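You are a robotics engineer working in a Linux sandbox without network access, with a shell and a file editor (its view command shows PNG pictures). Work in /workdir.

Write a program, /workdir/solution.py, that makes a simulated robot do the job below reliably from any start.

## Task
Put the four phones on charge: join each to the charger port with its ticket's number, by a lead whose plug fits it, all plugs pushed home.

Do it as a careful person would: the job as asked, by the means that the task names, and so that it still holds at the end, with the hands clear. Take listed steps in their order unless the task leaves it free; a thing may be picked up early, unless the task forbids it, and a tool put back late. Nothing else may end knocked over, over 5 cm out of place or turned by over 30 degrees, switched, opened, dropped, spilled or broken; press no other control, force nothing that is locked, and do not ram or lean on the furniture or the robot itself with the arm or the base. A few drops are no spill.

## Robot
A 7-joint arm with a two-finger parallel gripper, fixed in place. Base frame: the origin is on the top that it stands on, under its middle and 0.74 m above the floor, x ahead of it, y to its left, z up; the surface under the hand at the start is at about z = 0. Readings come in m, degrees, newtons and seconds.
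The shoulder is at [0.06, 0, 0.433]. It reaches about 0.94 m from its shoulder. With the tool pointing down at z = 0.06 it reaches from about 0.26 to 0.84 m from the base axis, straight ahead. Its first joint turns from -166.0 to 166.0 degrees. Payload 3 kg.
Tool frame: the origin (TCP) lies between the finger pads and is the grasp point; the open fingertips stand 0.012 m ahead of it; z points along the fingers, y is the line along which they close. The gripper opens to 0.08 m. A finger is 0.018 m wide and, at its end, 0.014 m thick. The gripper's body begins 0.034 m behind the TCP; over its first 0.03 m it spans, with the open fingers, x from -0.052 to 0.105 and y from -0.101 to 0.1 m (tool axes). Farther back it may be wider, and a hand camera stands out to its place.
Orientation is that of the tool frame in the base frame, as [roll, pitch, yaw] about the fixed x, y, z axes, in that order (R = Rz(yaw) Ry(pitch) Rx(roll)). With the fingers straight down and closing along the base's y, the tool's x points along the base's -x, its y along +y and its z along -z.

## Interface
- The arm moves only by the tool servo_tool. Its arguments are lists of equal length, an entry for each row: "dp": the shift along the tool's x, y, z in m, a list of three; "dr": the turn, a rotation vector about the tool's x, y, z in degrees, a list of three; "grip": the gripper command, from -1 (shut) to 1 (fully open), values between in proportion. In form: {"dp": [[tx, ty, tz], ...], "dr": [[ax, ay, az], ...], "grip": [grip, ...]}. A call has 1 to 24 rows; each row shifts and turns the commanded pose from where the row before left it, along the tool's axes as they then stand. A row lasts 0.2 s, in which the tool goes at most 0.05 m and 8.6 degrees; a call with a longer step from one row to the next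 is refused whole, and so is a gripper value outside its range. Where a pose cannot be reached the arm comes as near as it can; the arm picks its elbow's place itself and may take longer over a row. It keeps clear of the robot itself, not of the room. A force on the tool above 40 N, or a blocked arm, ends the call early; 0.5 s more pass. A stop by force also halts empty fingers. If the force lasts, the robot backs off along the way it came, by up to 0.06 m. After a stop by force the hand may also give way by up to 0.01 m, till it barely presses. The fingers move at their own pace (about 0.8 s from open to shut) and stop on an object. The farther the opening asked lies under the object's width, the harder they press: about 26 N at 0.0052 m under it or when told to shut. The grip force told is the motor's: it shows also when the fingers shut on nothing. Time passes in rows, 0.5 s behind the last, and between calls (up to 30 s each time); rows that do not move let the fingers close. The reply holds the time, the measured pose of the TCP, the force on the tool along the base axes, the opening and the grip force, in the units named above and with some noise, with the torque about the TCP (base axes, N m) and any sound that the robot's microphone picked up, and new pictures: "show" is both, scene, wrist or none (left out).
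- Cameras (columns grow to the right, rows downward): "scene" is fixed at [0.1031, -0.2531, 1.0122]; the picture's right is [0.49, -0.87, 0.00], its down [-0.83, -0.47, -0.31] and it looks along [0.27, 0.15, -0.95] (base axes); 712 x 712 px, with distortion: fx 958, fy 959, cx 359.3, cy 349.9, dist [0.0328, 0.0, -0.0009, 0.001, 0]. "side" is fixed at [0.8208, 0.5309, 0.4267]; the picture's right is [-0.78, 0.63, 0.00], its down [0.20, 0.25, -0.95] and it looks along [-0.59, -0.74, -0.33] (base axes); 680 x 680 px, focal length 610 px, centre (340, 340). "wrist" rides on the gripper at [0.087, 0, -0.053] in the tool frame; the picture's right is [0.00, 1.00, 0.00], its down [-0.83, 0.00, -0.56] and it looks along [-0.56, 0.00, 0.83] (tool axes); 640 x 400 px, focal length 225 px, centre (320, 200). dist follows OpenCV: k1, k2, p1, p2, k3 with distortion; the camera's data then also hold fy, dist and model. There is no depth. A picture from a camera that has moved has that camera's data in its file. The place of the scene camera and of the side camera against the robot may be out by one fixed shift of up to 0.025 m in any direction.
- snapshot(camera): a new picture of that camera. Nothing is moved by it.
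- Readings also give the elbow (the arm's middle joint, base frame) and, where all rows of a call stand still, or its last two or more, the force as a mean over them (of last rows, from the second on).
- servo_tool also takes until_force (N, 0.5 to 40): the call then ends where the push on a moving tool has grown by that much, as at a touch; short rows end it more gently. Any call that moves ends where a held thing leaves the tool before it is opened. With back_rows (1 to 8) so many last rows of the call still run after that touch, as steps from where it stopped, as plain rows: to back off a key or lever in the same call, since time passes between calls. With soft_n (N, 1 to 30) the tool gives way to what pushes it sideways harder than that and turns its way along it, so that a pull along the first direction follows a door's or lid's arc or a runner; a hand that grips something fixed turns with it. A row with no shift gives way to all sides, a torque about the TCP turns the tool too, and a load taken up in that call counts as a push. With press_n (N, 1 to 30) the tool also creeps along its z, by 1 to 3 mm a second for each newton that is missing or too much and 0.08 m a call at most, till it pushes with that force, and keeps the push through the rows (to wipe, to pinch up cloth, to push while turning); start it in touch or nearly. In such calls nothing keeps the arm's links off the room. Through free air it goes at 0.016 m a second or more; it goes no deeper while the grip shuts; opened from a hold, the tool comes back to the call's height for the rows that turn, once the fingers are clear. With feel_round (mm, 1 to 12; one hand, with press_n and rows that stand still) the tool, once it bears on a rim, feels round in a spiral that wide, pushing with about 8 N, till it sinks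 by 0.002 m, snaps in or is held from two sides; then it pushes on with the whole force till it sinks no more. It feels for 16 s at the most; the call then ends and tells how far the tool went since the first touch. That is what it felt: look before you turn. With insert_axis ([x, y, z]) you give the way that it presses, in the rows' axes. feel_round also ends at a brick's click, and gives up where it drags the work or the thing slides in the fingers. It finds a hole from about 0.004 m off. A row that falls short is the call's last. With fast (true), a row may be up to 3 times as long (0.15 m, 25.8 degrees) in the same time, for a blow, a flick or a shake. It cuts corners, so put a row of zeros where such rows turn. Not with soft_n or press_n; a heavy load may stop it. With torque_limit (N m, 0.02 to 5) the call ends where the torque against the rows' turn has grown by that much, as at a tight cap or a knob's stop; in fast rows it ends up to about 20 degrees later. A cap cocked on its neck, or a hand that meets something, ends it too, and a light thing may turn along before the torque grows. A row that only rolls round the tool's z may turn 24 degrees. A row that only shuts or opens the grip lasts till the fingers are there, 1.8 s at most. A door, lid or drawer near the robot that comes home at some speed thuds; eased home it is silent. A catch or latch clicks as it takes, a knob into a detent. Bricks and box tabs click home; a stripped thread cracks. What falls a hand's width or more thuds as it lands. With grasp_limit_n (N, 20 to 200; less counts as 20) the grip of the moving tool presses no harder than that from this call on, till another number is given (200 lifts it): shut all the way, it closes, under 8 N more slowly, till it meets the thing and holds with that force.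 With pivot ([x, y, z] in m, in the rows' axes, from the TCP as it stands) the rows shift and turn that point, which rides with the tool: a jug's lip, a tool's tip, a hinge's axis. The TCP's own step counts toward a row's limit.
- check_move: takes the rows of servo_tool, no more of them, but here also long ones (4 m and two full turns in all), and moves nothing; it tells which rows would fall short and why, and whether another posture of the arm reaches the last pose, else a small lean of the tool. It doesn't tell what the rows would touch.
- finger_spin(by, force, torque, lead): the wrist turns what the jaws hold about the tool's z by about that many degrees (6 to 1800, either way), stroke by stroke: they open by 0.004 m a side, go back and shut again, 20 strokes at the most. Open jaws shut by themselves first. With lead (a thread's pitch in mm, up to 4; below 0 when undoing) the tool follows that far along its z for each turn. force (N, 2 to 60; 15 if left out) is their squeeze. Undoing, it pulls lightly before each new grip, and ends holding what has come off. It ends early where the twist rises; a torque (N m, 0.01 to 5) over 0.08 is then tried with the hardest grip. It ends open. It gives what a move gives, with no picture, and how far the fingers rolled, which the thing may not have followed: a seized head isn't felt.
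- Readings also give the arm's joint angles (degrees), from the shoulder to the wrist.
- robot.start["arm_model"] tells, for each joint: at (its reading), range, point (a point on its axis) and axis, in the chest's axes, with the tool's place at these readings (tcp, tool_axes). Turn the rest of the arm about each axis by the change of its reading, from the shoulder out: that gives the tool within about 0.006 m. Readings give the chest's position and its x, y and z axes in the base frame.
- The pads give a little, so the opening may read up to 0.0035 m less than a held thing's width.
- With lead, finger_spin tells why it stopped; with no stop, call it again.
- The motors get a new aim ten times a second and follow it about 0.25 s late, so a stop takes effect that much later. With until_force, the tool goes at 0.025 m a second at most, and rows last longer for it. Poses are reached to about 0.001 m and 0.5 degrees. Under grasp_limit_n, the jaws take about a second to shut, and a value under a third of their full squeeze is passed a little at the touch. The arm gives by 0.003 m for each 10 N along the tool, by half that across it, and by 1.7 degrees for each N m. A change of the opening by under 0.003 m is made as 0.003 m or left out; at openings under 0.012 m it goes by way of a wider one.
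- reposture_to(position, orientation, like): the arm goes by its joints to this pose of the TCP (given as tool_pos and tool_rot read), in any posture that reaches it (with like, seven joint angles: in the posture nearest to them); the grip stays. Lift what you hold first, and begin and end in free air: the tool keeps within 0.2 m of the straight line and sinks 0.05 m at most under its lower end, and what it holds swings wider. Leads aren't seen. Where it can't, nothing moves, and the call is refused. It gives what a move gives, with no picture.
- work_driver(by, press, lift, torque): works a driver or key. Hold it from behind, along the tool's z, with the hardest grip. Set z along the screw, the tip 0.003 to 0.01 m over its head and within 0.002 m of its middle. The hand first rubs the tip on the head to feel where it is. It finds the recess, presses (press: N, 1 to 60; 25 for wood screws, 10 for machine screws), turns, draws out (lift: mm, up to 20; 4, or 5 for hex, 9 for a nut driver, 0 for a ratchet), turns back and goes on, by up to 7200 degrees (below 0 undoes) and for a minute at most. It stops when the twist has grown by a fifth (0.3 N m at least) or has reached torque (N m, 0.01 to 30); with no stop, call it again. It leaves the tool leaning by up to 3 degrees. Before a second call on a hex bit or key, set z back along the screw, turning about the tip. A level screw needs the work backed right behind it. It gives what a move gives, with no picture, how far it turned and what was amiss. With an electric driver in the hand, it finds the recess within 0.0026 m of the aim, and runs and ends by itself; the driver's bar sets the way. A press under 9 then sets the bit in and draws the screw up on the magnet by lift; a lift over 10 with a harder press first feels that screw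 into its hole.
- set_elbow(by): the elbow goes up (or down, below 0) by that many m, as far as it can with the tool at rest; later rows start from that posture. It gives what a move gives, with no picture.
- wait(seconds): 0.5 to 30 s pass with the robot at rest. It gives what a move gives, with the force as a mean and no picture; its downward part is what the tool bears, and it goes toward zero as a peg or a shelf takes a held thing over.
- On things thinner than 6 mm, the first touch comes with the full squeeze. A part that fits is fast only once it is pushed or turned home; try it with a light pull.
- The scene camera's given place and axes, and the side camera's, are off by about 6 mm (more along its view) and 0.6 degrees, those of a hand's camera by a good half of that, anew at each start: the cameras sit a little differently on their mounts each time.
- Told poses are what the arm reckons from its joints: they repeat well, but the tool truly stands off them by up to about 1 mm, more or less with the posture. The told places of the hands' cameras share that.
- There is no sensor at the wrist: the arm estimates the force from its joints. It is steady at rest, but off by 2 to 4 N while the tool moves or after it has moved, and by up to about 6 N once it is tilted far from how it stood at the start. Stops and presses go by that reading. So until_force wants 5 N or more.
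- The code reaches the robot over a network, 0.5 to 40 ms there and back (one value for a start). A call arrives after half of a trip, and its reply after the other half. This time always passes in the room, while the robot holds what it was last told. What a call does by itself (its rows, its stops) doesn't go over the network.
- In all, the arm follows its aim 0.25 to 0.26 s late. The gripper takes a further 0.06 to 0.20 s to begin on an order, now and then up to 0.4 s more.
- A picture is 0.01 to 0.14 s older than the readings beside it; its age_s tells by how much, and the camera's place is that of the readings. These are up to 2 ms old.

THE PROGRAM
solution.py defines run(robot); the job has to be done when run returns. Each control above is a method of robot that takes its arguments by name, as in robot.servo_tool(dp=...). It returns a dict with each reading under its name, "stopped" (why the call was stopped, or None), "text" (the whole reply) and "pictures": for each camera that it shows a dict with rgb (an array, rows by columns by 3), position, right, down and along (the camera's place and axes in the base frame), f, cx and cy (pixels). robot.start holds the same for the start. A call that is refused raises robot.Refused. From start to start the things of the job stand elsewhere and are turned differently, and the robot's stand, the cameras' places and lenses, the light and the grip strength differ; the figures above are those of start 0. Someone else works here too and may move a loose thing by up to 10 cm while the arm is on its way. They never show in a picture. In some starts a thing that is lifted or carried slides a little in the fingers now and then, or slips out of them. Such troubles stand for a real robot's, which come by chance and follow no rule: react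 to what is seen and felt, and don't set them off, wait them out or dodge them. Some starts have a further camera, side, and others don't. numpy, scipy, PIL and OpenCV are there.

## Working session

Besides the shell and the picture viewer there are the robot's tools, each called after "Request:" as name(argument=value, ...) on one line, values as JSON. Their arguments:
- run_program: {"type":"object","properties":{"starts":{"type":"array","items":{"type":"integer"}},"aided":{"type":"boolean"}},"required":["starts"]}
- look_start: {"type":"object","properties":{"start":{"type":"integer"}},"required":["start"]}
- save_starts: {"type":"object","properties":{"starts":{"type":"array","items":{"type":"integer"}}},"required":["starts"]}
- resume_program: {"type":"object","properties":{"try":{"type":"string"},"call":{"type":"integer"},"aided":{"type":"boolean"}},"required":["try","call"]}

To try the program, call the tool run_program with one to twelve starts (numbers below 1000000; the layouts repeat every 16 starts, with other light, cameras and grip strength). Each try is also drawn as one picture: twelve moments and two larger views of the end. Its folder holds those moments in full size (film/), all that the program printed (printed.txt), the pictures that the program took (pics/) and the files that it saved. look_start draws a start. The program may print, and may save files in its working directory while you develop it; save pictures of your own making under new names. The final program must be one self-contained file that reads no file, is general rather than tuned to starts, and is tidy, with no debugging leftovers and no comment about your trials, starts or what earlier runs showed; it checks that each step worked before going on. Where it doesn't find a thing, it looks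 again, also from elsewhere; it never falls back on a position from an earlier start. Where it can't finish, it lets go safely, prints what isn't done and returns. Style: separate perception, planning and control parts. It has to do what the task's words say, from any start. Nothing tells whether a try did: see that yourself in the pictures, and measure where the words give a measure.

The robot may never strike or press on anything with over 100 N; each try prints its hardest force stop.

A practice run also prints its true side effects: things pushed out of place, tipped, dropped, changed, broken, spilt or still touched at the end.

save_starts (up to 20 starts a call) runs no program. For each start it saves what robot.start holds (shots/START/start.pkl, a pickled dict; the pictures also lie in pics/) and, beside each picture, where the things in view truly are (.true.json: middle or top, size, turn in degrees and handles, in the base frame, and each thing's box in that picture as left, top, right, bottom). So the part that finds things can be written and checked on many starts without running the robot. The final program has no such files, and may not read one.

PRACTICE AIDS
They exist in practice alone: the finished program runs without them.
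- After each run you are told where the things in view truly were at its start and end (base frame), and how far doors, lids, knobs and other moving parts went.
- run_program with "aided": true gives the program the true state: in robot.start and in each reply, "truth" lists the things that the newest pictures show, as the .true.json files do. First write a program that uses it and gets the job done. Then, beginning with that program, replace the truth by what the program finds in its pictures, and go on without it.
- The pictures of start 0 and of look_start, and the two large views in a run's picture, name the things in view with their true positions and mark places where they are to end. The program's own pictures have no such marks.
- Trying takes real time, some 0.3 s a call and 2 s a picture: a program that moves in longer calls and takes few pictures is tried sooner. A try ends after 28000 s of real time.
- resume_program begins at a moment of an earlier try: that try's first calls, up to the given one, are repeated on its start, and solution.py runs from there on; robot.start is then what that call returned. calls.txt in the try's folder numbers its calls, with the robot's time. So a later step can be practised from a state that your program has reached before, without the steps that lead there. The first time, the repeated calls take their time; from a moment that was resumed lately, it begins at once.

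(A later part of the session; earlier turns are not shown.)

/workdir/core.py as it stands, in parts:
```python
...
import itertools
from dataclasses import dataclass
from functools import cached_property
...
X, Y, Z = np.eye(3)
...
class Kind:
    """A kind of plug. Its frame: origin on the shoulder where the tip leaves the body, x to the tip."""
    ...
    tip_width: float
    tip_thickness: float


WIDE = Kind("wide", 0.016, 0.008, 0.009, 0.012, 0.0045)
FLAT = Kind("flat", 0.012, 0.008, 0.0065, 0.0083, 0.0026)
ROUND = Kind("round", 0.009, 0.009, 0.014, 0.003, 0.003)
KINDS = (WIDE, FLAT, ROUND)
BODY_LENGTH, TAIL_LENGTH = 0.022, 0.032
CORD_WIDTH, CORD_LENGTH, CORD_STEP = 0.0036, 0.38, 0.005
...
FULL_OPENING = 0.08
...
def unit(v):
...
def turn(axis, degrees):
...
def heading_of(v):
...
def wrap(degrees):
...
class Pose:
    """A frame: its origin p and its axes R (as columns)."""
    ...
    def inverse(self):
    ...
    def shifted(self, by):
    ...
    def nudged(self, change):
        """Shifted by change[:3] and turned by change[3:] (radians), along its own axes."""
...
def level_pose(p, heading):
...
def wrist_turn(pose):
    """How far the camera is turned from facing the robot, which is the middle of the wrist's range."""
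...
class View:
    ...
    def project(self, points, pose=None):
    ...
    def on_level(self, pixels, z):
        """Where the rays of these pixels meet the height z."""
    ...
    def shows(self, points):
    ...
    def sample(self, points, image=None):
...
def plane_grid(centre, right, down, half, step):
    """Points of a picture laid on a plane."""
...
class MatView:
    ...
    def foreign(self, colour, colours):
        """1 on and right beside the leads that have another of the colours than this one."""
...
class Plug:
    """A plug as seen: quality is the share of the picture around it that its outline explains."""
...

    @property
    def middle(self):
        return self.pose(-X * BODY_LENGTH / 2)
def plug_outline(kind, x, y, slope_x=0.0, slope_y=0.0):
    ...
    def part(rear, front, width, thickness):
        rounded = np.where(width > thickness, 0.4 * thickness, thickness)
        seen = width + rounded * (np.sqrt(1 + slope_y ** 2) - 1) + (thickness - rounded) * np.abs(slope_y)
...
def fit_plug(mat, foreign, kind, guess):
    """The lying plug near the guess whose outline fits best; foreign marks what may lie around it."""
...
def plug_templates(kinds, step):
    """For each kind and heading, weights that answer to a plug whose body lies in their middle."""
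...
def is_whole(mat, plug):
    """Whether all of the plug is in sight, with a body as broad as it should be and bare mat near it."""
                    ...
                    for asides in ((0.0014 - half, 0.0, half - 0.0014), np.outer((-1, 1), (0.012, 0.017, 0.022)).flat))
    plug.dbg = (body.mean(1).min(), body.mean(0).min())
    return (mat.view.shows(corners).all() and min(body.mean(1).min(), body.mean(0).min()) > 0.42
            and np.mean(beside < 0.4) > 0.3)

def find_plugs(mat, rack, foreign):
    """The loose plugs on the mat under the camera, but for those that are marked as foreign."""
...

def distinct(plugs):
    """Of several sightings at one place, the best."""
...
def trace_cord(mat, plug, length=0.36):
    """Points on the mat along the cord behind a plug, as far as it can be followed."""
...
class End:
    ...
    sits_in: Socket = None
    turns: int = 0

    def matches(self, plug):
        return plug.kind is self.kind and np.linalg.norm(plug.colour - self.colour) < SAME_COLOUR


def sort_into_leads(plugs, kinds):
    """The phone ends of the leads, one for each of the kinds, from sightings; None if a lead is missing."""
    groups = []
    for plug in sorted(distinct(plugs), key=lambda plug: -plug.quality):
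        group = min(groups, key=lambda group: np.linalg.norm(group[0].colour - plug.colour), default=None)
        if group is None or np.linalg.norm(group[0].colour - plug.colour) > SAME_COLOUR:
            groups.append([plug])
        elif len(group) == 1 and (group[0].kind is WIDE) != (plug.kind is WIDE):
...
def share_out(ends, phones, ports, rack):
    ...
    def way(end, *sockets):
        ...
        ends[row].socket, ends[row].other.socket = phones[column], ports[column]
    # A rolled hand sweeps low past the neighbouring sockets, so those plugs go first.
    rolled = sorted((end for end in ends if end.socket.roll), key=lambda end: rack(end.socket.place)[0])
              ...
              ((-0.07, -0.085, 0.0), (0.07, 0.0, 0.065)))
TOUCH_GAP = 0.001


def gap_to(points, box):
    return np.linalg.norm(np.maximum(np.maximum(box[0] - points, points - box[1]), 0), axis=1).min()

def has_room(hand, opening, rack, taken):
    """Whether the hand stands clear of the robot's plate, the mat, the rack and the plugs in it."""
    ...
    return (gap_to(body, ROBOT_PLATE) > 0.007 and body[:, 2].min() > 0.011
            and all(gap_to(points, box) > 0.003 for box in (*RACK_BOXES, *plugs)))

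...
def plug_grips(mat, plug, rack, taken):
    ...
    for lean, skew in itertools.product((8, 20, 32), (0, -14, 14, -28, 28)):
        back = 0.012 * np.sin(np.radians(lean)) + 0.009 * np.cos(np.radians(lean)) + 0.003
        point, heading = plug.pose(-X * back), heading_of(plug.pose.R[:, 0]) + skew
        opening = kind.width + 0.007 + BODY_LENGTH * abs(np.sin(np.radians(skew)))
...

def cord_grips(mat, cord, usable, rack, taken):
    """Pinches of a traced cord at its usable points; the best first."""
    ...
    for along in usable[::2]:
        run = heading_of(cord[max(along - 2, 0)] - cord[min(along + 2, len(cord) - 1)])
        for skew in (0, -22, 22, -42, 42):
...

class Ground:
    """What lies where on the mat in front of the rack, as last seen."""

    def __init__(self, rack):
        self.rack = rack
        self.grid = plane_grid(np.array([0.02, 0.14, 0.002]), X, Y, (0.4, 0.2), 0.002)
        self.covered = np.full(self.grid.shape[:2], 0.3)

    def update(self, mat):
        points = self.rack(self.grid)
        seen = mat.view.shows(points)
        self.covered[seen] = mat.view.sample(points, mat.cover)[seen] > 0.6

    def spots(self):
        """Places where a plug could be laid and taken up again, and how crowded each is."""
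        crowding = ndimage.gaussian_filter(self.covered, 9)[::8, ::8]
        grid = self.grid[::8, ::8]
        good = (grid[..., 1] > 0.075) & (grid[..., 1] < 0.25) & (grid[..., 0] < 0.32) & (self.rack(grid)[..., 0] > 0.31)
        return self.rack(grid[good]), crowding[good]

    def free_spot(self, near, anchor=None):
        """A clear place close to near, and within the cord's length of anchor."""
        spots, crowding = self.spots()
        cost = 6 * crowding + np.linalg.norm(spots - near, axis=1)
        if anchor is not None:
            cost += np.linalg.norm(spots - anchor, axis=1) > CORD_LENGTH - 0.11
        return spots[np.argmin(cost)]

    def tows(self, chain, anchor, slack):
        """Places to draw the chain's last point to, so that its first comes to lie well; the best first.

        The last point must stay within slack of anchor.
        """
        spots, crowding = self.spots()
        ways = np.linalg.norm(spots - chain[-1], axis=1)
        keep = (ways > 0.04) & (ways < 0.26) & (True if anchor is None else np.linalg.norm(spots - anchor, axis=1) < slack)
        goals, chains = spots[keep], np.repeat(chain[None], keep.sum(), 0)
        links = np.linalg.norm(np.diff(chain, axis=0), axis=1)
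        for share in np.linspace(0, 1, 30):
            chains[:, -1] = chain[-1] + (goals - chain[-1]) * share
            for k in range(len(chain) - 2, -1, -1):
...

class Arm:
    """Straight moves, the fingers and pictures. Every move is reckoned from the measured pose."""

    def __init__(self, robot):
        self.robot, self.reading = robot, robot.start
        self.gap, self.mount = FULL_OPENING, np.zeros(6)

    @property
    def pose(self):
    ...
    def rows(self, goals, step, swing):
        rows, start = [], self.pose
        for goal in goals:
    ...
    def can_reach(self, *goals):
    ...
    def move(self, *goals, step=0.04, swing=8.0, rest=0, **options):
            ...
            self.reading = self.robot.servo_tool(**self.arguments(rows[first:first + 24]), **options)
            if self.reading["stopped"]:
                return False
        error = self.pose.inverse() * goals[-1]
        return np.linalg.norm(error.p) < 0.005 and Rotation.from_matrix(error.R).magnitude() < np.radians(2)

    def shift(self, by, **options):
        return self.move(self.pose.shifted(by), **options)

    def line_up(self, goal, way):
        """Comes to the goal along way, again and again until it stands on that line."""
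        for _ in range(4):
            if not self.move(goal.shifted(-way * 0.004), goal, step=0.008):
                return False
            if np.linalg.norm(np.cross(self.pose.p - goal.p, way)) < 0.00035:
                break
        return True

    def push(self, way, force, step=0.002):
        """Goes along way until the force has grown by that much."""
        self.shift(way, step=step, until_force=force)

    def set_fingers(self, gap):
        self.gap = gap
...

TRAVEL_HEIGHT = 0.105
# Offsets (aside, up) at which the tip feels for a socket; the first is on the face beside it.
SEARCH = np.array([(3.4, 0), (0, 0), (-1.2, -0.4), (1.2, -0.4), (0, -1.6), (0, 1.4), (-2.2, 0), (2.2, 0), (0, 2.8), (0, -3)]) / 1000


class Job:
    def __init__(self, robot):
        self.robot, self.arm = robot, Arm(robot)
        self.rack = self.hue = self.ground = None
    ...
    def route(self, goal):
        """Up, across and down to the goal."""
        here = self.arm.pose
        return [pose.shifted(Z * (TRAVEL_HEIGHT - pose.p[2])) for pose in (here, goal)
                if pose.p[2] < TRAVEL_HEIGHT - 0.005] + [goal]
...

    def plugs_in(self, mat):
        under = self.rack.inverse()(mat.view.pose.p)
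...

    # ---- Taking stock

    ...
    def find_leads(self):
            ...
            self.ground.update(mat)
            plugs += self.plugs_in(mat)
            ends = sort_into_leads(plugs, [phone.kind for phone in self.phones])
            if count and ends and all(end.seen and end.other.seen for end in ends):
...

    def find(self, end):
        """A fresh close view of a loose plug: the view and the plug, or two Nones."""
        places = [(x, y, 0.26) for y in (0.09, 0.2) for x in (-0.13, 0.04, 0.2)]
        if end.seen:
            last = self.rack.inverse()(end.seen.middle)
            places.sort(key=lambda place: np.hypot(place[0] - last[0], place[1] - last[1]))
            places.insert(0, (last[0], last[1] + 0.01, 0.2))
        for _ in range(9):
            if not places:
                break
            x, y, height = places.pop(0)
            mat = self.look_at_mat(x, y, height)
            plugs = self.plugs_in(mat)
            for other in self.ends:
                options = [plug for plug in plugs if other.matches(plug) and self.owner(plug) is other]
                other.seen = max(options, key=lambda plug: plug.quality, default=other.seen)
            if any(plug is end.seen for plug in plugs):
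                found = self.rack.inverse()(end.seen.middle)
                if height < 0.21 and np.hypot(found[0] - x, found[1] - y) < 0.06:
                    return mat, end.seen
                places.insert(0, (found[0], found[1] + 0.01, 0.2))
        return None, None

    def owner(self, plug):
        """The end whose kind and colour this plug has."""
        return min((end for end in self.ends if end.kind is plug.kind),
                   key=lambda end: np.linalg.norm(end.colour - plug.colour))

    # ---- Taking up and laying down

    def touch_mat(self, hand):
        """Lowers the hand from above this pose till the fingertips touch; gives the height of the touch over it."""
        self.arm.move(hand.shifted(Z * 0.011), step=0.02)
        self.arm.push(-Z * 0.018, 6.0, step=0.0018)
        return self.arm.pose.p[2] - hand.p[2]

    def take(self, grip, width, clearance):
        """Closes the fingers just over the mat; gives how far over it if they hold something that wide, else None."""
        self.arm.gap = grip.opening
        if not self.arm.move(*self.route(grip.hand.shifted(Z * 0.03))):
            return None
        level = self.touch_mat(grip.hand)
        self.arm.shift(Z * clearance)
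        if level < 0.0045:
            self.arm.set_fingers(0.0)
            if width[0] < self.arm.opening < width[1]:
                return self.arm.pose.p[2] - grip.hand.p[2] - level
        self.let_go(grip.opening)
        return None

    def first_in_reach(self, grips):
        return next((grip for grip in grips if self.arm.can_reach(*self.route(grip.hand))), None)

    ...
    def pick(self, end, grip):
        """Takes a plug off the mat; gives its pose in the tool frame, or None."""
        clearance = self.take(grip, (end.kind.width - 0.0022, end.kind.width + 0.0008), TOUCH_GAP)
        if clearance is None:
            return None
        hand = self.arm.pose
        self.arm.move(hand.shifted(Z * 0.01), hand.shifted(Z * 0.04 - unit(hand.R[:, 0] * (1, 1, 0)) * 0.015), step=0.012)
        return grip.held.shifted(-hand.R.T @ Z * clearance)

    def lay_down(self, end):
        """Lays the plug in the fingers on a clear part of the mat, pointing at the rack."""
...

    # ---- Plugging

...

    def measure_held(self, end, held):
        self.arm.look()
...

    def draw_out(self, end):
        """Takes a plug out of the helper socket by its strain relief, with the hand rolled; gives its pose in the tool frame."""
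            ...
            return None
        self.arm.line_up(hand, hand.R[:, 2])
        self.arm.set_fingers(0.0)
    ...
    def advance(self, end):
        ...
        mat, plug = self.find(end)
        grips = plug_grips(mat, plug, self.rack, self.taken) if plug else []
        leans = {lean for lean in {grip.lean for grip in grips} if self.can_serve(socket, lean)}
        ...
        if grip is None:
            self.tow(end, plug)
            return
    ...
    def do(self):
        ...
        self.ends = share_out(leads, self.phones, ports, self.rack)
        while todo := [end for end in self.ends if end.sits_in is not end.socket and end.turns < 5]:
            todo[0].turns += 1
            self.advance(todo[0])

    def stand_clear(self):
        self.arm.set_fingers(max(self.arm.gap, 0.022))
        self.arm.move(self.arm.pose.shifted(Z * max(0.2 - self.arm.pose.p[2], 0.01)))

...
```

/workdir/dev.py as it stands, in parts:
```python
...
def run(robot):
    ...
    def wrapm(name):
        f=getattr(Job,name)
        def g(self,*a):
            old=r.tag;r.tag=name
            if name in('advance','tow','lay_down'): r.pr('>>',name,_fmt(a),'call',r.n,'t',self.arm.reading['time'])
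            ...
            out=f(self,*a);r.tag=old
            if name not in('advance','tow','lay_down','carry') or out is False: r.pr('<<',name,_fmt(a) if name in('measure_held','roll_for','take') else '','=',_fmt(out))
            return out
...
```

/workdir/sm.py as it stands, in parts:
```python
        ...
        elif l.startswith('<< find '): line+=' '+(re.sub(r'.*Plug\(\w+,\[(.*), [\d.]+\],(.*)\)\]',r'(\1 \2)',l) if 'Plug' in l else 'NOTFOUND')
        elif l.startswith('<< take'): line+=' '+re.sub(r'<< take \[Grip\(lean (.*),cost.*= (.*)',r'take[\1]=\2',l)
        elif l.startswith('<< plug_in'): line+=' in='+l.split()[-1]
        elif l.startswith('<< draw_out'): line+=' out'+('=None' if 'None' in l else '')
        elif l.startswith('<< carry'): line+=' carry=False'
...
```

View /workdir/dbg/a.png

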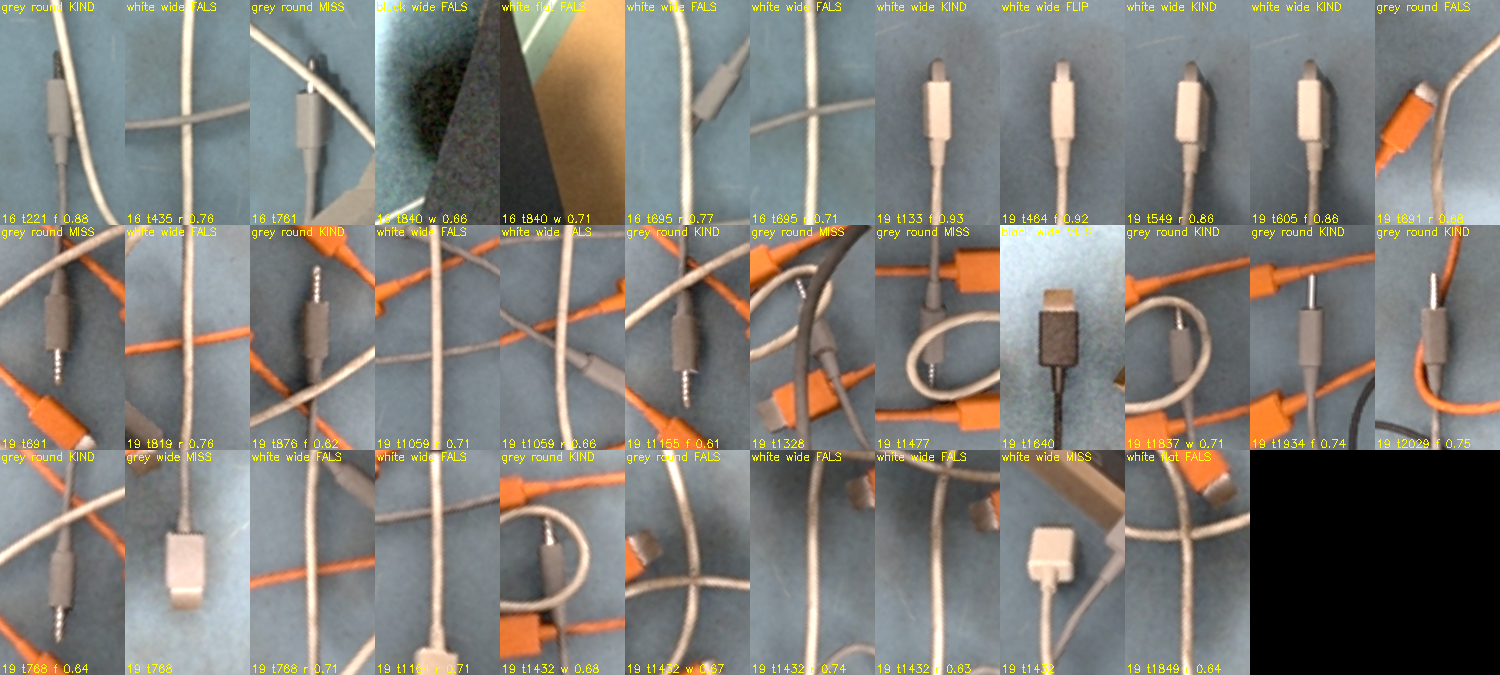

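```bash
cd /workdir && for s in 16 19 20; do grep "<< touch_mat" runs/010_start$s/log.txt | awk '{printf "%.1f ", $NF*1000}'; echo; done; grep -B3 -A3 "passed its limit" runs/010_start19/log.txt | cut -c1-220 | head -9; grep -h "heard\|pop\|thud" runs/010_start*/log.txt | grep -o " w [0-9.]* [a-z].*" | cut -d' ' -f4-9 | cut -c1-40 | sort | uniq -c | sort -rn | head
```

```text
0.2 0.1 0.1 0.3 0.3 0.1 -0.1 0.2 0.3 0.1 0.2 0.1 0.1 0.3 0.7 0.2 
0.6 0.6 0.4 0.6 3.2 0.5 0.4 0.6 0.5 3.6 3.7 0.6 0.6 0.7 1.0 -2.2 0.6 0.9 0.6 0.6 -1.0 0.7 -1.4 0.4 0.5 
0.3 0.2 0.1 0.2 0.4 0.3 0.2 0.2 
<< find  = [mat,Plug(flat,[0.4635, 0.2061, 0.004],-87,q0.94)]
47 take t 71.4 [0.4637, 0.209, 0.0433] [179.7, -7.9, -87.2] F [-0.8, 1.9, 2.3] w 0.0194  
48 touch_mat t 72.1 [0.4634, 0.2092, 0.024] [-179.6, -8.1, -87.3] F [0.3, -1.5, 2.1] w 0.0194  
49 touch_mat t 74.0 [0.4629, 0.2089, 0.0137] [-179.7, -8.1, -87.3] F [1.1, -1.0, 2.4] w 0.0194  stopped in row 8: the force on the tool passed its limit at 40 N (the 
<< touch_mat  = 0.0006
50 take t 74.7 [0.4632, 0.209, 0.0149] [-179.6, -8.1, -87.3] F [1.0, -0.6, 2.4] w 0.0194  
51 take t 75.7 [0.4632, 0.2089, 0.0147] [-179.6, -8.1, -87.3] F [1.0, -0.6, 2.4] w 0.0108  
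--
<< find  = [mat,Plug(wide,[0.5454, 0.2134, 0.004],-71,q0.98)]
      3 pop 
```

```bash
cd /workdir && python3 - <<'EOF'
from ed import *
# ---- geometry
sub('a','''    tip_thickness: float

''','''    tip_thickness: float

    def on_edge(self):
        return Kind(self.name, self.thickness, self.width, self.tip_length, self.tip_thickness, self.tip_width)

''')
# ---- perception
sub('d','rounded = np.where(width > thickness, 0.4 * thickness, thickness)','rounded = np.where(width == thickness, width, 0.4 * np.minimum(width, thickness))')
sub('d','    plug.dbg = (body.mean(1).min(), body.mean(0).min())\n','')
cut('d','def find_plugs','def distinct','''def find_plugs(mat, rack, kinds, foreign):
    """The loose plugs of these kinds on the mat under the camera, but for those that are marked as foreign."""
    x, y, height = rack.inverse()(mat.view.pose.p)
    grid = plane_grid(np.array([x, y, 0.004]), X, Y, (0.95 * height, 0.7 * height), 0.001)
    seen = mat.view.shows(rack(grid)) & (grid[..., 1] > 0.005)
    cover = mat.view.sample(rack(grid), np.clip(mat.cover, 0, 1) * (1 - 0.65 * foreign))
    cover = np.where(seen, cover, 0.3).astype(np.float32)
    best, headings = np.zeros_like(cover), np.zeros_like(cover)
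    for heading, template in plug_templates(kinds, 0.001):
        score = cv2.filter2D(cover, -1, template) * seen
        headings[score > best] = heading
        best = np.maximum(best, score)
    plugs = []
    for row, column in np.argwhere((best > 0.33) & (best == ndimage.maximum_filter(best, 15))):
        middle = rack * level_pose(grid[row, column], headings[row, column])
        for options, flips, least in ((kinds[:1], (0,), 0.25), (kinds, (0, 180), 0.5), (kinds, (0,), 0.58)):
            guesses = [middle * level_pose(np.zeros(3), flip) * level_pose(X * BODY_LENGTH / 2, 0) for flip in flips]
            plug = max((fit_plug(mat, foreign, kind, guess) for kind in options for guess in guesses),
                       key=lambda fit: fit.quality)
            middle = Pose(plug.middle, plug.pose.R)
            if plug.quality < least:
                break
        else:
            plugs.append(plug)
    return distinct(plug for plug in plugs if is_whole(mat, plug))


''')
sub('a','KINDS = (WIDE, FLAT, ROUND)','KINDS = (FLAT, WIDE, ROUND)')
s=open('src/d_plugs.py').read().rstrip('\n')+'''


def held_roll(view, kind, pose):
    """How far a plug in the fingers is rolled from this pose: the roll at which its cross edges are sharpest."""
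    middle, half = kind.tip_length / 2, (kind.tip_width / 2 - 0.001, kind.tip_length / 2 + 0.007)
    grid, shade = plane_grid(np.array([middle, 0.0, 0.001]), Y, X, half, 0.0003), np.log(view.rgb + 15)

    def sharpness(roll):
        profile = view.sample((pose * Pose(np.zeros(3), turn(X, roll)))(grid), shade).mean(1)
        return np.sum(np.diff(profile, axis=0) ** 2)

    return max(np.arange(-45, 45.1, 0.5), key=sharpness)


''';open('src/d_plugs.py','w').write(s)
# ---- planning
sub('a','from dataclasses import dataclass','from dataclasses import dataclass, field')
cut('e','    turns: int = 0','def sort_into_leads','''    turns: int = 0
    misses: list = field(default_factory=list)

    def kinds(self):
        """What a loose plug of this lead may look like."""
        kinds = [self.kind] + [self.other.kind] * (self.other.sits_in is None)
        return kinds + [self.kind.on_edge()] * (self.kind is not ROUND)

    def untried(self, grips):
        return [grip for grip in grips if all(np.linalg.norm(grip.hand.p - miss) > 0.009 for miss in self.misses)]


''')
cut('e','    # A rolled hand sweeps','\n\n# =====','''    # With its wide plug home, a cord can't twist a loose plug over. A rolled hand sweeps low past
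    # the neighbouring phone, and needs the helper socket, so its plug is the first of the others.
    return sorted(ends + [end.other for end in ends],
                  key=lambda end: (end.kind is not WIDE, not end.socket.roll, way(end, end.socket)))


class SocketSearch:
    """How likely a socket is at each offset (aside, up) from where the tip expects it."""

    def __init__(self):
        self.offsets = plane_grid(np.zeros(2), X[:2], Y[:2], (0.004, 0.005), 0.0002)
        self.chance = sum(share * np.exp(-0.5 * np.sum((self.offsets / spread) ** 2, -1)) / np.prod(spread)
                          for share, spread in ((0.8, (0.0006, 0.0008)), (0.2, (0.0012, 0.002))))

    def best(self):
        catch = ndimage.gaussian_filter(self.chance, 3)
        return self.offsets[np.unravel_index(catch.argmax(), catch.shape)]

    def missed(self, offset):
        self.chance *= 1 - 0.85 * expit((0.0008 - np.linalg.norm(self.offsets - offset, axis=-1)) / 0.00015)
''')
sub('e','TOUCH_GAP = 0.001\n','TOUCH_GAP = 0.001\nSHOULDER_GAP = 0.005\nSTIFF_STEPS = 10\n')
sub('e','np.cos(np.radians(lean)) + 0.003\n','np.cos(np.radians(lean)) + SHOULDER_GAP\n')
sub('e','def has_room(hand, opening, rack, taken):','def has_room(hand, opening, rack, taken, margin=0.003):')
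sub('e','gap_to(points, box) > 0.003','gap_to(points, box) > margin')
cut('e','class Ground',None,'''class Ground:
    """What lies where on the mat in front of the rack, as last seen; what wasn't seen counts as covered."""

    STEP = 0.002

    def __init__(self, rack):
        self.rack = rack
        self.grid = plane_grid(np.array([0.02, 0.16, 0.002]), X, Y, (0.4, 0.16), self.STEP)
        self.covered = np.ones(self.grid.shape[:2], bool)

    def update(self, mat):
        points = self.rack(self.grid)
        seen = mat.view.shows(points)
        self.covered[seen] = mat.view.sample(points, cv2.blur(mat.cover, (3, 3)))[seen] > 0.6

    def crowding(self, points):
        """0 where the fingers would come down clear of everything, rising to 1 on top of something."""
        clearance = ndimage.distance_transform_edt(~self.covered) * self.STEP
        cells = (self.rack.inverse()(points) - self.grid[0, 0]) / self.STEP
        return np.clip(1 - ndimage.map_coordinates(clearance, cells.T[1::-1], order=1) / 0.04, 0, 1)

    def awkwardness(self, points):
        """How far places are outside the part of the mat where the hand can take a plug from any side."""
        x, y, _ = self.rack.inverse()(points).T
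        return np.max([0 * x, 0.07 - y, y - 0.24, x - 0.3, 0.3 - points[:, 0]], 0)

    def spots(self, anchor, slack):
        """Places on the mat, within slack of anchor if there is one."""
        spots = self.rack(self.grid[::4, ::4].reshape(-1, 3))
        within = anchor is None or np.linalg.norm(spots - anchor, axis=1) < slack
        return spots[within & (self.awkwardness(spots) < 0.04)]

    def free_spot(self, near, anchor):
        """A clear place close to near for a plug whose other end may be fast at anchor."""
        spots = self.spots(anchor, CORD_LENGTH - 0.11)
        cost = 3 * self.crowding(spots) + 40 * self.awkwardness(spots) + 2 * np.linalg.norm(spots - near, axis=1)
        return spots[np.argmin(cost)]

    def tows(self, chain, swing, anchor, slack):
        """Places to bring the chain's last point to, each with where its first will lie; the best first.

        A short chain keeps its shape and turns by swing; a long one trails.
        """
        spots = self.spots(anchor, slack)
        ways = np.linalg.norm(spots - chain[-1], axis=1)
        spots, ways = (each[(ways > 0.04) & (ways < 0.26)] for each in (spots, ways))
        if len(chain) <= STIFF_STEPS:
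            lying = spots + turn(Z, swing) @ (chain[0] - chain[-1])
        else:
            lying = trail(chain, spots)
        cost = 3 * self.crowding(lying) + self.crowding(spots) + 40 * self.awkwardness(lying) + 2 * ways
        return [(spots[k], lying[k]) for k in np.argsort(cost)[:200:5]]


def trail(chain, goals):
    """Where a chain's first point ends when its last is drawn straight to each of the goals."""
    chains, links = np.repeat(chain[None], len(goals), 0), np.linalg.norm(np.diff(chain, axis=0), axis=1)
    for share in np.linspace(0, 1, 30):
        chains[:, -1] = chain[-1] + (goals - chain[-1]) * share
        for k in range(len(chain) - 2, -1, -1):
            link = chains[:, k] - chains[:, k + 1]
            length = np.linalg.norm(link, axis=1, keepdims=True) + 1e-9
            chains[:, k] = chains[:, k + 1] + link * np.minimum(links[k] / length, 1)
    return chains[:, 0]


''')
cut('e','def cord_grips','        run = heading_of','''def cord_grips(mat, cord, rack, taken):
    """Pinches of a traced cord; the best, near its first point, first."""
    grips = []
    for along in range(2, len(cord) - 1, 2):
''')
# ---- arm
cut('g','class Arm','    @property\n    def pose','''class Arm:
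    """Straight moves, the fingers and pictures. aim is the commanded pose, from which the robot's rows count."""

    def __init__(self, robot):
        self.robot, self.reading = robot, robot.start
        self.aim, self.gap, self.mount = self.pose, FULL_OPENING, np.zeros(6)

''')
sub('g','rows, start = [], self.pose','rows, start = [], self.aim')
cut('g','            if self.reading["stopped"]:','    def set_fingers','''            if self.reading["stopped"]:
                break
        error = goals[-1].inverse() * self.pose
        twist = Rotation.from_matrix(error.R).as_rotvec()
        arrived = not self.reading["stopped"] and np.linalg.norm(error.p) < 0.005 and np.linalg.norm(twist) < 0.035
        # The hand stops a little off its aim at random, so a reading corrects the reckoning only in part.
        trust = 1.0 if not arrived else 0.7 if np.linalg.norm(self.aim.p - goals[-1].p) > 0.04 else 0.25
        self.aim = goals[-1].nudged(trust * np.append(error.p, twist))
        return arrived

    def shift(self, by, **options):
        return self.move(self.aim.shifted(by), **options)

    def push(self, way, force, step=0.002):
        """Goes along way until the force has grown by that much; tells whether it did."""
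        start, axis = self.aim, unit(way)
        self.shift(way, step=step, until_force=force)
        touched = bool(self.reading["stopped"])
        self.aim = start.shifted(axis * ((self.pose.p - start.p) @ axis) if touched else way)
        return touched

''')
# ---- job
cut('h','# Offsets (aside','\n\nclass Job','')
cut('h','    def plugs_in','    # ---- Taking stock','''    def plugs_in(self, mat, kinds, foreign):
        seats = [socket.seat(self.rack)(-X * BODY_LENGTH / 2) for socket in self.taken]
        shadows = [mat.view.on_level(mat.view.project(seat), 0.004) for seat in seats]
        return [plug for plug in find_plugs(mat, self.rack, kinds, foreign)
                if all(np.linalg.norm(plug.middle - shadow) > 0.014 for shadow in shadows)]

''')
sub('h','plugs += self.plugs_in(mat)\n','plugs += [plug for plug in self.plugs_in(mat, KINDS, 0 * mat.cover) if plug.quality > 0.78]\n')
cut('h','    def find(self','    # ---- Taking up','''    def find(self, end):
        """A fresh close view of a loose plug: the view and the plug, or two Nones."""
        places = [(x, y, 0.24) for y in (0.09, 0.2) for x in (-0.15, 0.04, 0.22)]
        if end.seen:
            last = self.rack.inverse()(end.seen.middle)
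            places.sort(key=lambda place: np.hypot(place[0] - last[0], place[1] - last[1]))
            places.insert(0, (last[0], last[1] + 0.01, 0.19))
        for _ in range(9):
            if not places:
                break
            x, y, height = places.pop(0)
            mat = self.look_at_mat(x, y, height)
            if plug := self.spot(end, mat):
                end.seen, found = plug, self.rack.inverse()(plug.middle)
                if height < 0.2 and np.hypot(found[0] - x, found[1] - y) < 0.06:
                    return mat, plug
                places.insert(0, (found[0], found[1] + 0.01, 0.19))
        return None, None

    def spot(self, end, mat):
        """The plug in a view that is most likely this end, lying flat or on its edge."""
        colours = [other.colour for other in self.ends]
        plugs = [plug for plug in self.plugs_in(mat, end.kinds(), mat.foreign(end.colour, colours))
                 if min(colours, key=lambda colour: np.linalg.norm(colour - plug.colour)) is end.colour
                 and plug.kind.name == end.kind.name and (plug.kind is end.kind or plug.quality > 0.82)]
        return max(plugs, key=lambda plug: plug.quality, default=None)

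''')
cut('h','    def touch_mat','    def first_in_reach','''    def touch_mat(self, hand):
        """Lowers the hand from above this pose till the fingertips touch; gives the height of the touch over it."""
        self.arm.move(hand.shifted(Z * 0.007), step=0.015)
        self.arm.push(-Z * 0.014, 6.0, step=0.001)
        return self.arm.pose.p[2] - hand.p[2]

    def take(self, end, grip, width, clearance):
        """Closes the fingers just over the mat; gives how far over it if they hold something that wide, else None."""
        self.arm.gap = grip.opening
        if self.arm.move(*self.route(grip.hand.shifted(Z * 0.03))):
            level = self.touch_mat(grip.hand)
            if level < 0.0024:
                self.arm.shift(Z * clearance)
                self.arm.set_fingers(0.0)
                if width[0] < self.arm.opening < width[1]:
                    end.misses.clear()
                    return self.arm.pose.p[2] - grip.hand.p[2] - level
        end.misses.append(grip.hand.p)
        self.let_go(grip.opening)
        return None

''')
sub('h','self.take(grip, (end.kind.width - 0.0022','self.take(end, grip, (end.kind.width - 0.0022')
sub('h','''        hand = self.arm.pose
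        self.arm.move(hand.shifted(Z * 0.01)''','''        hand = self.arm.aim
        self.arm.move(hand.shifted(Z * 0.01)''')
cut('h','    def lay_down','    # ---- Plugging','''    def anchor(self, end):
        """Where the other end of the lead is fast, if it is."""
        return self.rack(end.other.sits_in.place) if end.other.sits_in else None

    def lay_down(self, end, held):
        """Lays the plug in the fingers on a clear part of the mat, pointing at the rack."""
        here, out = self.arm.aim, self.rack.R[:, 1]
        spot = self.ground.free_spot(here.p * (1, 1, 0) + out * 0.05, self.anchor(end))
        hand = hand_on_mat(spot, heading_of(-out), np.degrees(np.arcsin(held.R[2, 0])))
        height = max(here.p[2], 0.07)
        self.arm.move(here.shifted(Z * (height - here.p[2])), hand.shifted(Z * (height - hand.p[2]) - out * 0.015),
                      step=0.025)
        self.touch_mat(hand.shifted(Z * 0.002))
        self.let_go(end.kind.width + 0.01)
        end.seen = Plug(end.kind, level_pose(spot, heading_of(-out)))

    def find_pinch(self, end, mat, plug):
        """The cord of a loose plug, from as near the plug as it can be followed, and the best pinch on it."""
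        other = end.other
        start = plug or (Plug(other.kind, other.sits_in.seat(self.rack)) if other.sits_in else self.find(other)[1])
        if start is None:
            return None, None
        places = [self.rack.inverse()(start.pose((-behind, aside, 0.0))) * (1, 1, 0) + (0.0, 0.02, height)
                  for behind, aside, height in ((0.07, 0, 0.2), (0.16, 0, 0.24), (0.2, 0.07, 0.3), (0.2, -0.07, 0.3))]
        views = (self.look_at_mat(*place) for place in places[0 if plug else 1:])
        for mat in itertools.chain([mat] if plug else [], views):
            cord = trace_cord(mat, start) if plug else trace_cord(mat, start)[:15:-1]
            if grip := self.first_in_reach(end.untried(cord_grips(mat, cord, self.rack, self.taken))[:25]):
                return cord, grip
        return None, None

    def tow(self, end, mat, plug):
        """Draws a plug that can't be taken as it lies (or, with None, isn't in sight) to a better place by its cord."""
        cord, grip = self.find_pinch(end, mat, plug)
        if grip is None or self.take(end, grip, (0.0012, 0.0075), 0.0005) is None:
            return
        chain = np.vstack([plug.middle * (1, 1, 0) + Z * 0.002, cord[:grip.along + 1]]) if plug else cord[:grip.along + 1]
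        slack = (CORD_LENGTH - grip.along * CORD_STEP if plug else (len(cord) + 16 - grip.along) * CORD_STEP) - 0.06
        ahead = unit(cord[grip.along - 2] - cord[grip.along])
        askew = wrap(heading_of(-self.rack.R[:, 1]) - heading_of(ahead))
        swing = np.clip(askew - np.clip(askew, -40, 40), -70, 70) if len(chain) <= STIFF_STEPS else 0.0
        start = self.arm.aim
        raised = start.shifted(Z * 0.035 - ahead * 0.02)
        for spot, lying in self.ground.tows(chain, swing, self.anchor(end), slack):
            hand = Pose(np.array([spot[0], spot[1], start.p[2] + 0.003]), turn(Z, swing) @ start.R)
            path = [raised, hand.shifted(Z * 0.03 + unit(lying - spot) * 0.025), hand]
            if has_room(hand, 0.02, self.rack, self.taken) and abs(wrist_turn(hand)) < 155 and self.arm.can_reach(*path):
                self.arm.move(*path[:2], hand.shifted(Z * 0.003), step=0.015)
                end.seen = Plug(end.kind, level_pose(lying, heading_of(lying - spot)))
                break
        self.let_go(0.016)

''')
sub('h','''        here = self.arm.pose
        low = min''','''        here = self.arm.aim
        low = min''')
cut('h','    def measure_held','    def draw_out','''    def measure_held(self, end, held, socket):
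        """The plug's pose in the fingers, with as much of its roll as the hand can make up for at the socket."""
        view = self.arm.look()
        if end.kind is ROUND or socket.roll:
            return held
        roll = held_roll(view, end.kind, self.arm.pose * held)
        for share in (1.0, 0.8, 0.6, 0.4) if abs(roll) > 2.5 else ():
            rolled = held * Pose(np.zeros(3), turn(X, roll * share))
            hand = socket.seat(self.rack) * rolled.inverse()
            if has_room(hand, end.kind.width, self.rack, self.taken, 0.001) and self.arm.can_reach(hand):
                return rolled
        return held

    def plug_in(self, end, held, socket):
        """Feels for the socket with light pecks, the first on the face beside it; tells whether the plug went home."""
        arm, seat, width, length = self.arm, socket.seat(self.rack), self.arm.opening, end.kind.tip_length
        inward, search, faces = seat.R[:, 0], SocketSearch(), []

        def tip():
            return (seat.inverse() * arm.pose * held)(X * length)

        def hand_at(depth, aside, up):
            return seat.nudged([depth - length, aside, up, 0, 0, 0]) * held.inverse()

        path = [hand_at(-0.012, 0.0034, tip()[2]), hand_at(-0.012, 0.0034, 0.0), hand_at(-0.007, 0.0034, 0.0)]
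        for _ in range(PECKS):
            if not arm.move(*path, step=0.012) or not self.holds(width):
                break
            if not arm.push(inward * (length + 0.018), 8.0, step=0.0015):
                break
            touch = tip()
            if not faces or touch[0] < np.median(faces) + 0.0009:
                faces.append(touch[0])
            elif self.push_home(inward, lambda: tip()[0] - np.median(faces) - length):
                socket.place[0] = self.rack.inverse()((arm.pose * held).p)[0]
                return True
            search.missed(touch[1:])
            clear = np.median(faces) - 0.003
            path = [arm.aim.shifted(inward * (clear - tip()[0])), hand_at(clear, *search.best())]
        arm.shift(-inward * (tip()[0] + 0.025), step=0.01)
        return False

    def push_home(self, inward, depth):
        """Pushes till the plug has snapped in and goes no further; depth() is below zero while it isn't home."""
        snapped = self.arm.heard("snap")
        for force in (17.0, 24.0, 24.0, 24.0):
            before = depth()
            self.arm.push(inward * (0.017 - before), force)
            if depth() - before < 0.0008 and not self.arm.heard("snap"):
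                break
            snapped = snapped or self.arm.heard("snap")
        return snapped and depth() > -0.0015

    def deliver(self, end, held, socket):
        """Carries the plug in the fingers to a socket and plugs it in, or else lays it down again."""
        width = self.arm.opening
        if self.carry(held, socket) and self.holds(width):
            if self.plug_in(end, self.measure_held(end, held, socket), socket):
                end.sits_in = socket
                self.let_go(max(width, 0.009) + 0.005, unit(-self.arm.aim.R[:, 2] + self.rack.R[:, 1] * 0.05))
                return
        if self.arm.opening > 0.002:
            self.lay_down(end, held)
        else:
            end.seen = Plug(end.kind, level_pose(self.arm.pose.p * (1, 1, 0), 0.0))

''')
sub('h','TRAVEL_HEIGHT = 0.105\n','TRAVEL_HEIGHT = 0.105\nPECKS = 16\nTURNS = 10\n')
sub('h','self.arm.line_up(hand, hand.R[:, 2])','self.arm.move(hand, step=0.008)')
sub('h','''        grips = plug_grips(mat, plug, self.rack, self.taken) if plug else []''','''        grips = end.untried(plug_grips(mat, plug, self.rack, self.taken)) if plug and plug.kind is end.kind else []''')
sub('h','self.tow(end, plug)','self.tow(end, mat, plug)')
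sub('h','end.turns < 5','end.turns < TURNS')
sub('h','''        here = self.arm.pose
        return [pose.shifted''','''        here = self.arm.aim
        return [pose.shifted''')
sub('h','self.arm.move(self.arm.pose.shifted(Z * max(0.2 - self.arm.pose.p[2], 0.01)))','self.arm.shift(Z * max(0.2 - self.arm.aim.p[2], 0.01))')
sub('h','''            self.advance(todo[0])
''','''            self.advance(todo[0])
        for x in (-0.14, 0.0, 0.15):
            self.look_from((x, 0.02, 0.19))
''')
sub('dev.py',"def g(self,*a):","def g(self,*a):\n            if name=='measure_held': self._dbg=None")
sub('dev.py',"r.pr('<<',name,_fmt(a) if name in('measure_held','roll_for','take') else '','=',_fmt(out))","r.pr('<<',name,_fmt(a) if name in('roll_for','take') else '','=',_fmt(out) if name!='measure_held' else 'roll %.1f'%np.degrees(Rotation.from_matrix(a[1].R.T@out.R).as_rotvec()[0]))")
sub('sm.py',r"r'<< take \[Grip\(lean (.*),cost.*= (.*)'",r"r'<< take .*Grip\(lean (.*),cost.*= (.*)'")
sub('sm.py',"        elif l.startswith('<< draw_out')","        elif l.startswith('<< measure_held') and 'roll 0.0' not in l and 'roll -0.0' not in l: line+=' '+l.split('= ')[-1]\n        elif l.startswith('<< draw_out')")
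EOF
python3 build.py devlog.py dev.py && python3 -m pyflakes core.py 2>/dev/null; python3 -c "import core"; sed -n '/def share_out/,/^class SocketSearch/p' core.py
```

```text
def share_out(ends, phones, ports, rack):
    """Gives each lead a phone that it fits and that phone's port, and returns all plugs in working order."""
    def way(end, *sockets):
        stops = [(end.seen or end.other.seen).middle] + [rack(socket.place) for socket in sockets if socket]
        return np.linalg.norm(np.diff(stops, axis=0), axis=1).sum()

    cost = np.array([[way(end, phone.roll and helper_for(phone, phones), phone) ** 2 + way(end.other, port) ** 2
                      + 100 * (end.kind is not phone.kind) for phone, port in zip(phones, ports)] for end in ends])
    for row, column in zip(*linear_sum_assignment(cost)):
        ends[row].socket, ends[row].other.socket = phones[column], ports[column]
    # With its wide plug home, a cord can't twist a loose plug over. A rolled hand sweeps low past
    # the neighbouring phone, and needs the helper socket, so its plug is the first of the others.
    return sorted(ends + [end.other for end in ends],
                  key=lambda end: (end.kind is not WIDE, not end.socket.roll, way(end, end.socket)))


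class SocketSearch:
```

Request:
run_program(starts=[33,38,46], aided=true)

```text
start 33: the program ran to its end; ended at 359 s after 282 calls; force stops 4, the hardest at 44 N; side effects: none; picture: runs/012_start33/film.png
truly, at the start (base frame, m): black charging lead middle [0.578, 0.412, 0.002]; black wide plug middle [0.573, 0.289, 0.004], turned -169.0 degrees; black round plug middle [0.629, 0.298, 0.004], turned -169.0 degrees; white charging lead middle [0.415, 0.368, 0.004]; white wide plug middle [0.444, 0.245, 0.005], turned -158.0 degrees; white flat plug middle [0.488, 0.275, 0.004], turned -155.0 degrees; grey charging lead middle [0.418, 0.305, 0.002]; grey wide plug middle [0.392, 0.186, 0.004], turned 154.0 degrees; grey round plug middle [0.339, 0.206, 0.004], turned 157.0 degrees; orange charging lead middle [0.229, 0.306, 0.002]; orange wide plug middle [0.222, 0.183, 0.004], turned 164.0 degrees; orange flat plug middle [0.168, 0.2, 0.004], turned 164.0 degrees; blue customer phone middle [0.558, 0.079, 0.035], turned 180.0 degrees; black customer phone middle [0.637, 0.066, 0.035], turned 180.0 degrees; red customer phone middle [0.322, 0.079, 0.035], turned 180.0 degrees; white customer phone middle [0.243, 0.066, 0.035], turned 180.0 degrees
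truly, at the end (base frame, m): black charging lead middle [0.471, 0.241, 0.024]; black wide plug middle [0.491, 0.147, 0.039], turned 180.0 degrees; black round plug middle [0.558, 0.144, 0.035], turned -180.0 degrees; white charging lead middle [0.364, 0.231, 0.022]; white wide plug middle [0.457, 0.147, 0.039], turned -179.0 degrees; white flat plug middle [0.243, 0.147, 0.035], turned 180.0 degrees; grey charging lead middle [0.377, 0.26, 0.014]; grey wide plug middle [0.389, 0.147, 0.039], turned 180.0 degrees; grey round plug middle [0.323, 0.144, 0.035], turned 180.0 degrees; orange charging lead middle [0.493, 0.237, 0.025]; orange wide plug middle [0.423, 0.147, 0.039], turned -179.0 degrees; orange flat plug middle [0.637, 0.148, 0.035], turned -179.0 degrees; blue customer phone middle [0.558, 0.079, 0.035], turned -180.0 degrees; black customer phone middle [0.637, 0.066, 0.035], turned -180.0 degrees; red customer phone middle [0.323, 0.079, 0.035], turned 180.0 degrees; white customer phone middle [0.243, 0.066, 0.035], turned 180.0 degrees
All four phones are joined to their ports.

start 38: the program ran to its end; ended at 584 s after 464 calls; force stops 1, the hardest at 40 N; side effects: none; picture: runs/012_start38/film.png
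truly, at the start (base frame, m): black charging lead middle [0.52, 0.319, 0.004]; black wide plug middle [0.545, 0.19, 0.005], turned -153.0 degrees; black round plug middle [0.597, 0.229, 0.004], turned -161.0 degrees; white charging lead middle [0.495, 0.286, 0.003]; white wide plug middle [0.402, 0.205, 0.004], turned 146.0 degrees; white flat plug middle [0.448, 0.174, 0.004], turned 145.0 degrees; grey charging lead middle [0.318, 0.304, 0.002]; grey wide plug middle [0.344, 0.184, 0.004], turned 179.0 degrees; grey round plug middle [0.288, 0.183, 0.004], turned 179.0 degrees; orange charging lead middle [0.153, 0.356, 0.002]; orange wide plug middle [0.213, 0.248, 0.004], turned -164.0 degrees; orange flat plug middle [0.159, 0.234, 0.004], turned -164.0 degrees
truly, at the end (base frame, m): black charging lead middle [0.5, 0.209, 0.015]; black wide plug middle [0.441, 0.097, 0.039], turned 180.0 degrees; black round plug middle [0.508, 0.094, 0.035], turned -180.0 degrees; white charging lead middle [0.302, 0.184, 0.023]; white wide plug middle [0.407, 0.097, 0.039], turned -180.0 degrees; white flat plug middle [0.193, 0.097, 0.035], turned 180.0 degrees; grey charging lead middle [0.326, 0.211, 0.017]; grey wide plug middle [0.339, 0.097, 0.039], turned 180.0 degrees; grey round plug middle [0.273, 0.094, 0.035], turned 180.0 degrees; orange charging lead middle [0.459, 0.201, 0.017]; orange wide plug middle [0.373, 0.097, 0.039], turned 180.0 degrees; orange flat plug middle [0.589, 0.182, 0.008], turned -104.0 degrees; blue customer phone middle [0.509, 0.029, 0.035], turned -180.0 degrees; black customer phone middle [0.587, 0.016, 0.035], turned -180.0 degrees; red customer phone middle [0.273, 0.029, 0.035], turned 180.0 degrees; white customer phone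 middle [0.193, 0.016, 0.035], turned 180.0 degrees
Not done: no plug is home in the phone with ticket 3.

start 46: the program ran to its end; ended at 316 s after 263 calls; force stops 0; side effects: none; picture: runs/012_start46/film.png
truly, at the start (base frame, m): black charging lead middle [0.668, -0.437, 0.002]; black wide plug middle [0.545, -0.432, 0.004], turned 101.0 degrees; black round plug middle [0.553, -0.488, 0.004], turned 101.0 degrees; white charging lead middle [0.536, -0.149, 0.002]; white wide plug middle [0.431, -0.212, 0.004], turned 134.0 degrees; white flat plug middle [0.471, -0.252, 0.004], turned 134.0 degrees; grey charging lead middle [0.357, -0.052, 0.003]; grey wide plug middle [0.289, -0.153, 0.004], turned 134.0 degrees; grey round plug middle [0.248, -0.115, 0.004], turned 134.0 degrees; orange charging lead middle [0.424, -0.022, 0.002]; orange wide plug middle [0.362, -0.128, 0.004], turned 136.0 degrees; orange flat plug middle [0.323, -0.088, 0.004], turned 136.0 degrees
truly, at the end (base frame, m): black charging lead middle [0.481, -0.25, 0.016]; black wide plug middle [0.38, -0.314, 0.039], turned 135.0 degrees; black round plug middle [0.426, -0.363, 0.035], turned 135.0 degrees; white charging lead middle [0.324, -0.18, 0.026]; white wide plug middle [0.356, -0.29, 0.039], turned 135.0 degrees; white flat plug middle [0.214, -0.145, 0.027], turned 101.0 degrees; grey charging lead middle [0.384, -0.164, 0.017]; grey wide plug middle [0.308, -0.242, 0.039], turned 135.0 degrees; grey round plug middle [0.259, -0.197, 0.035], turned 135.0 degrees; orange charging lead middle [0.465, -0.258, 0.027]; orange wide plug middle [0.332, -0.266, 0.039], turned 135.0 degrees; orange flat plug middle [0.484, -0.417, 0.035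], turned 135.0 degrees; blue customer phone middle [0.38, -0.409, 0.035], turned 135.0 degrees; black customer phone middle [0.426, -0.475, 0.035], turned 135.0 degrees; red customer phone middle [0.213, -0.243, 0.035], turned 135.0 degrees; white customer phone middle [0.148, -0.196, 0.035], turned 134.0 degrees
All four phones are joined to their ports.
```

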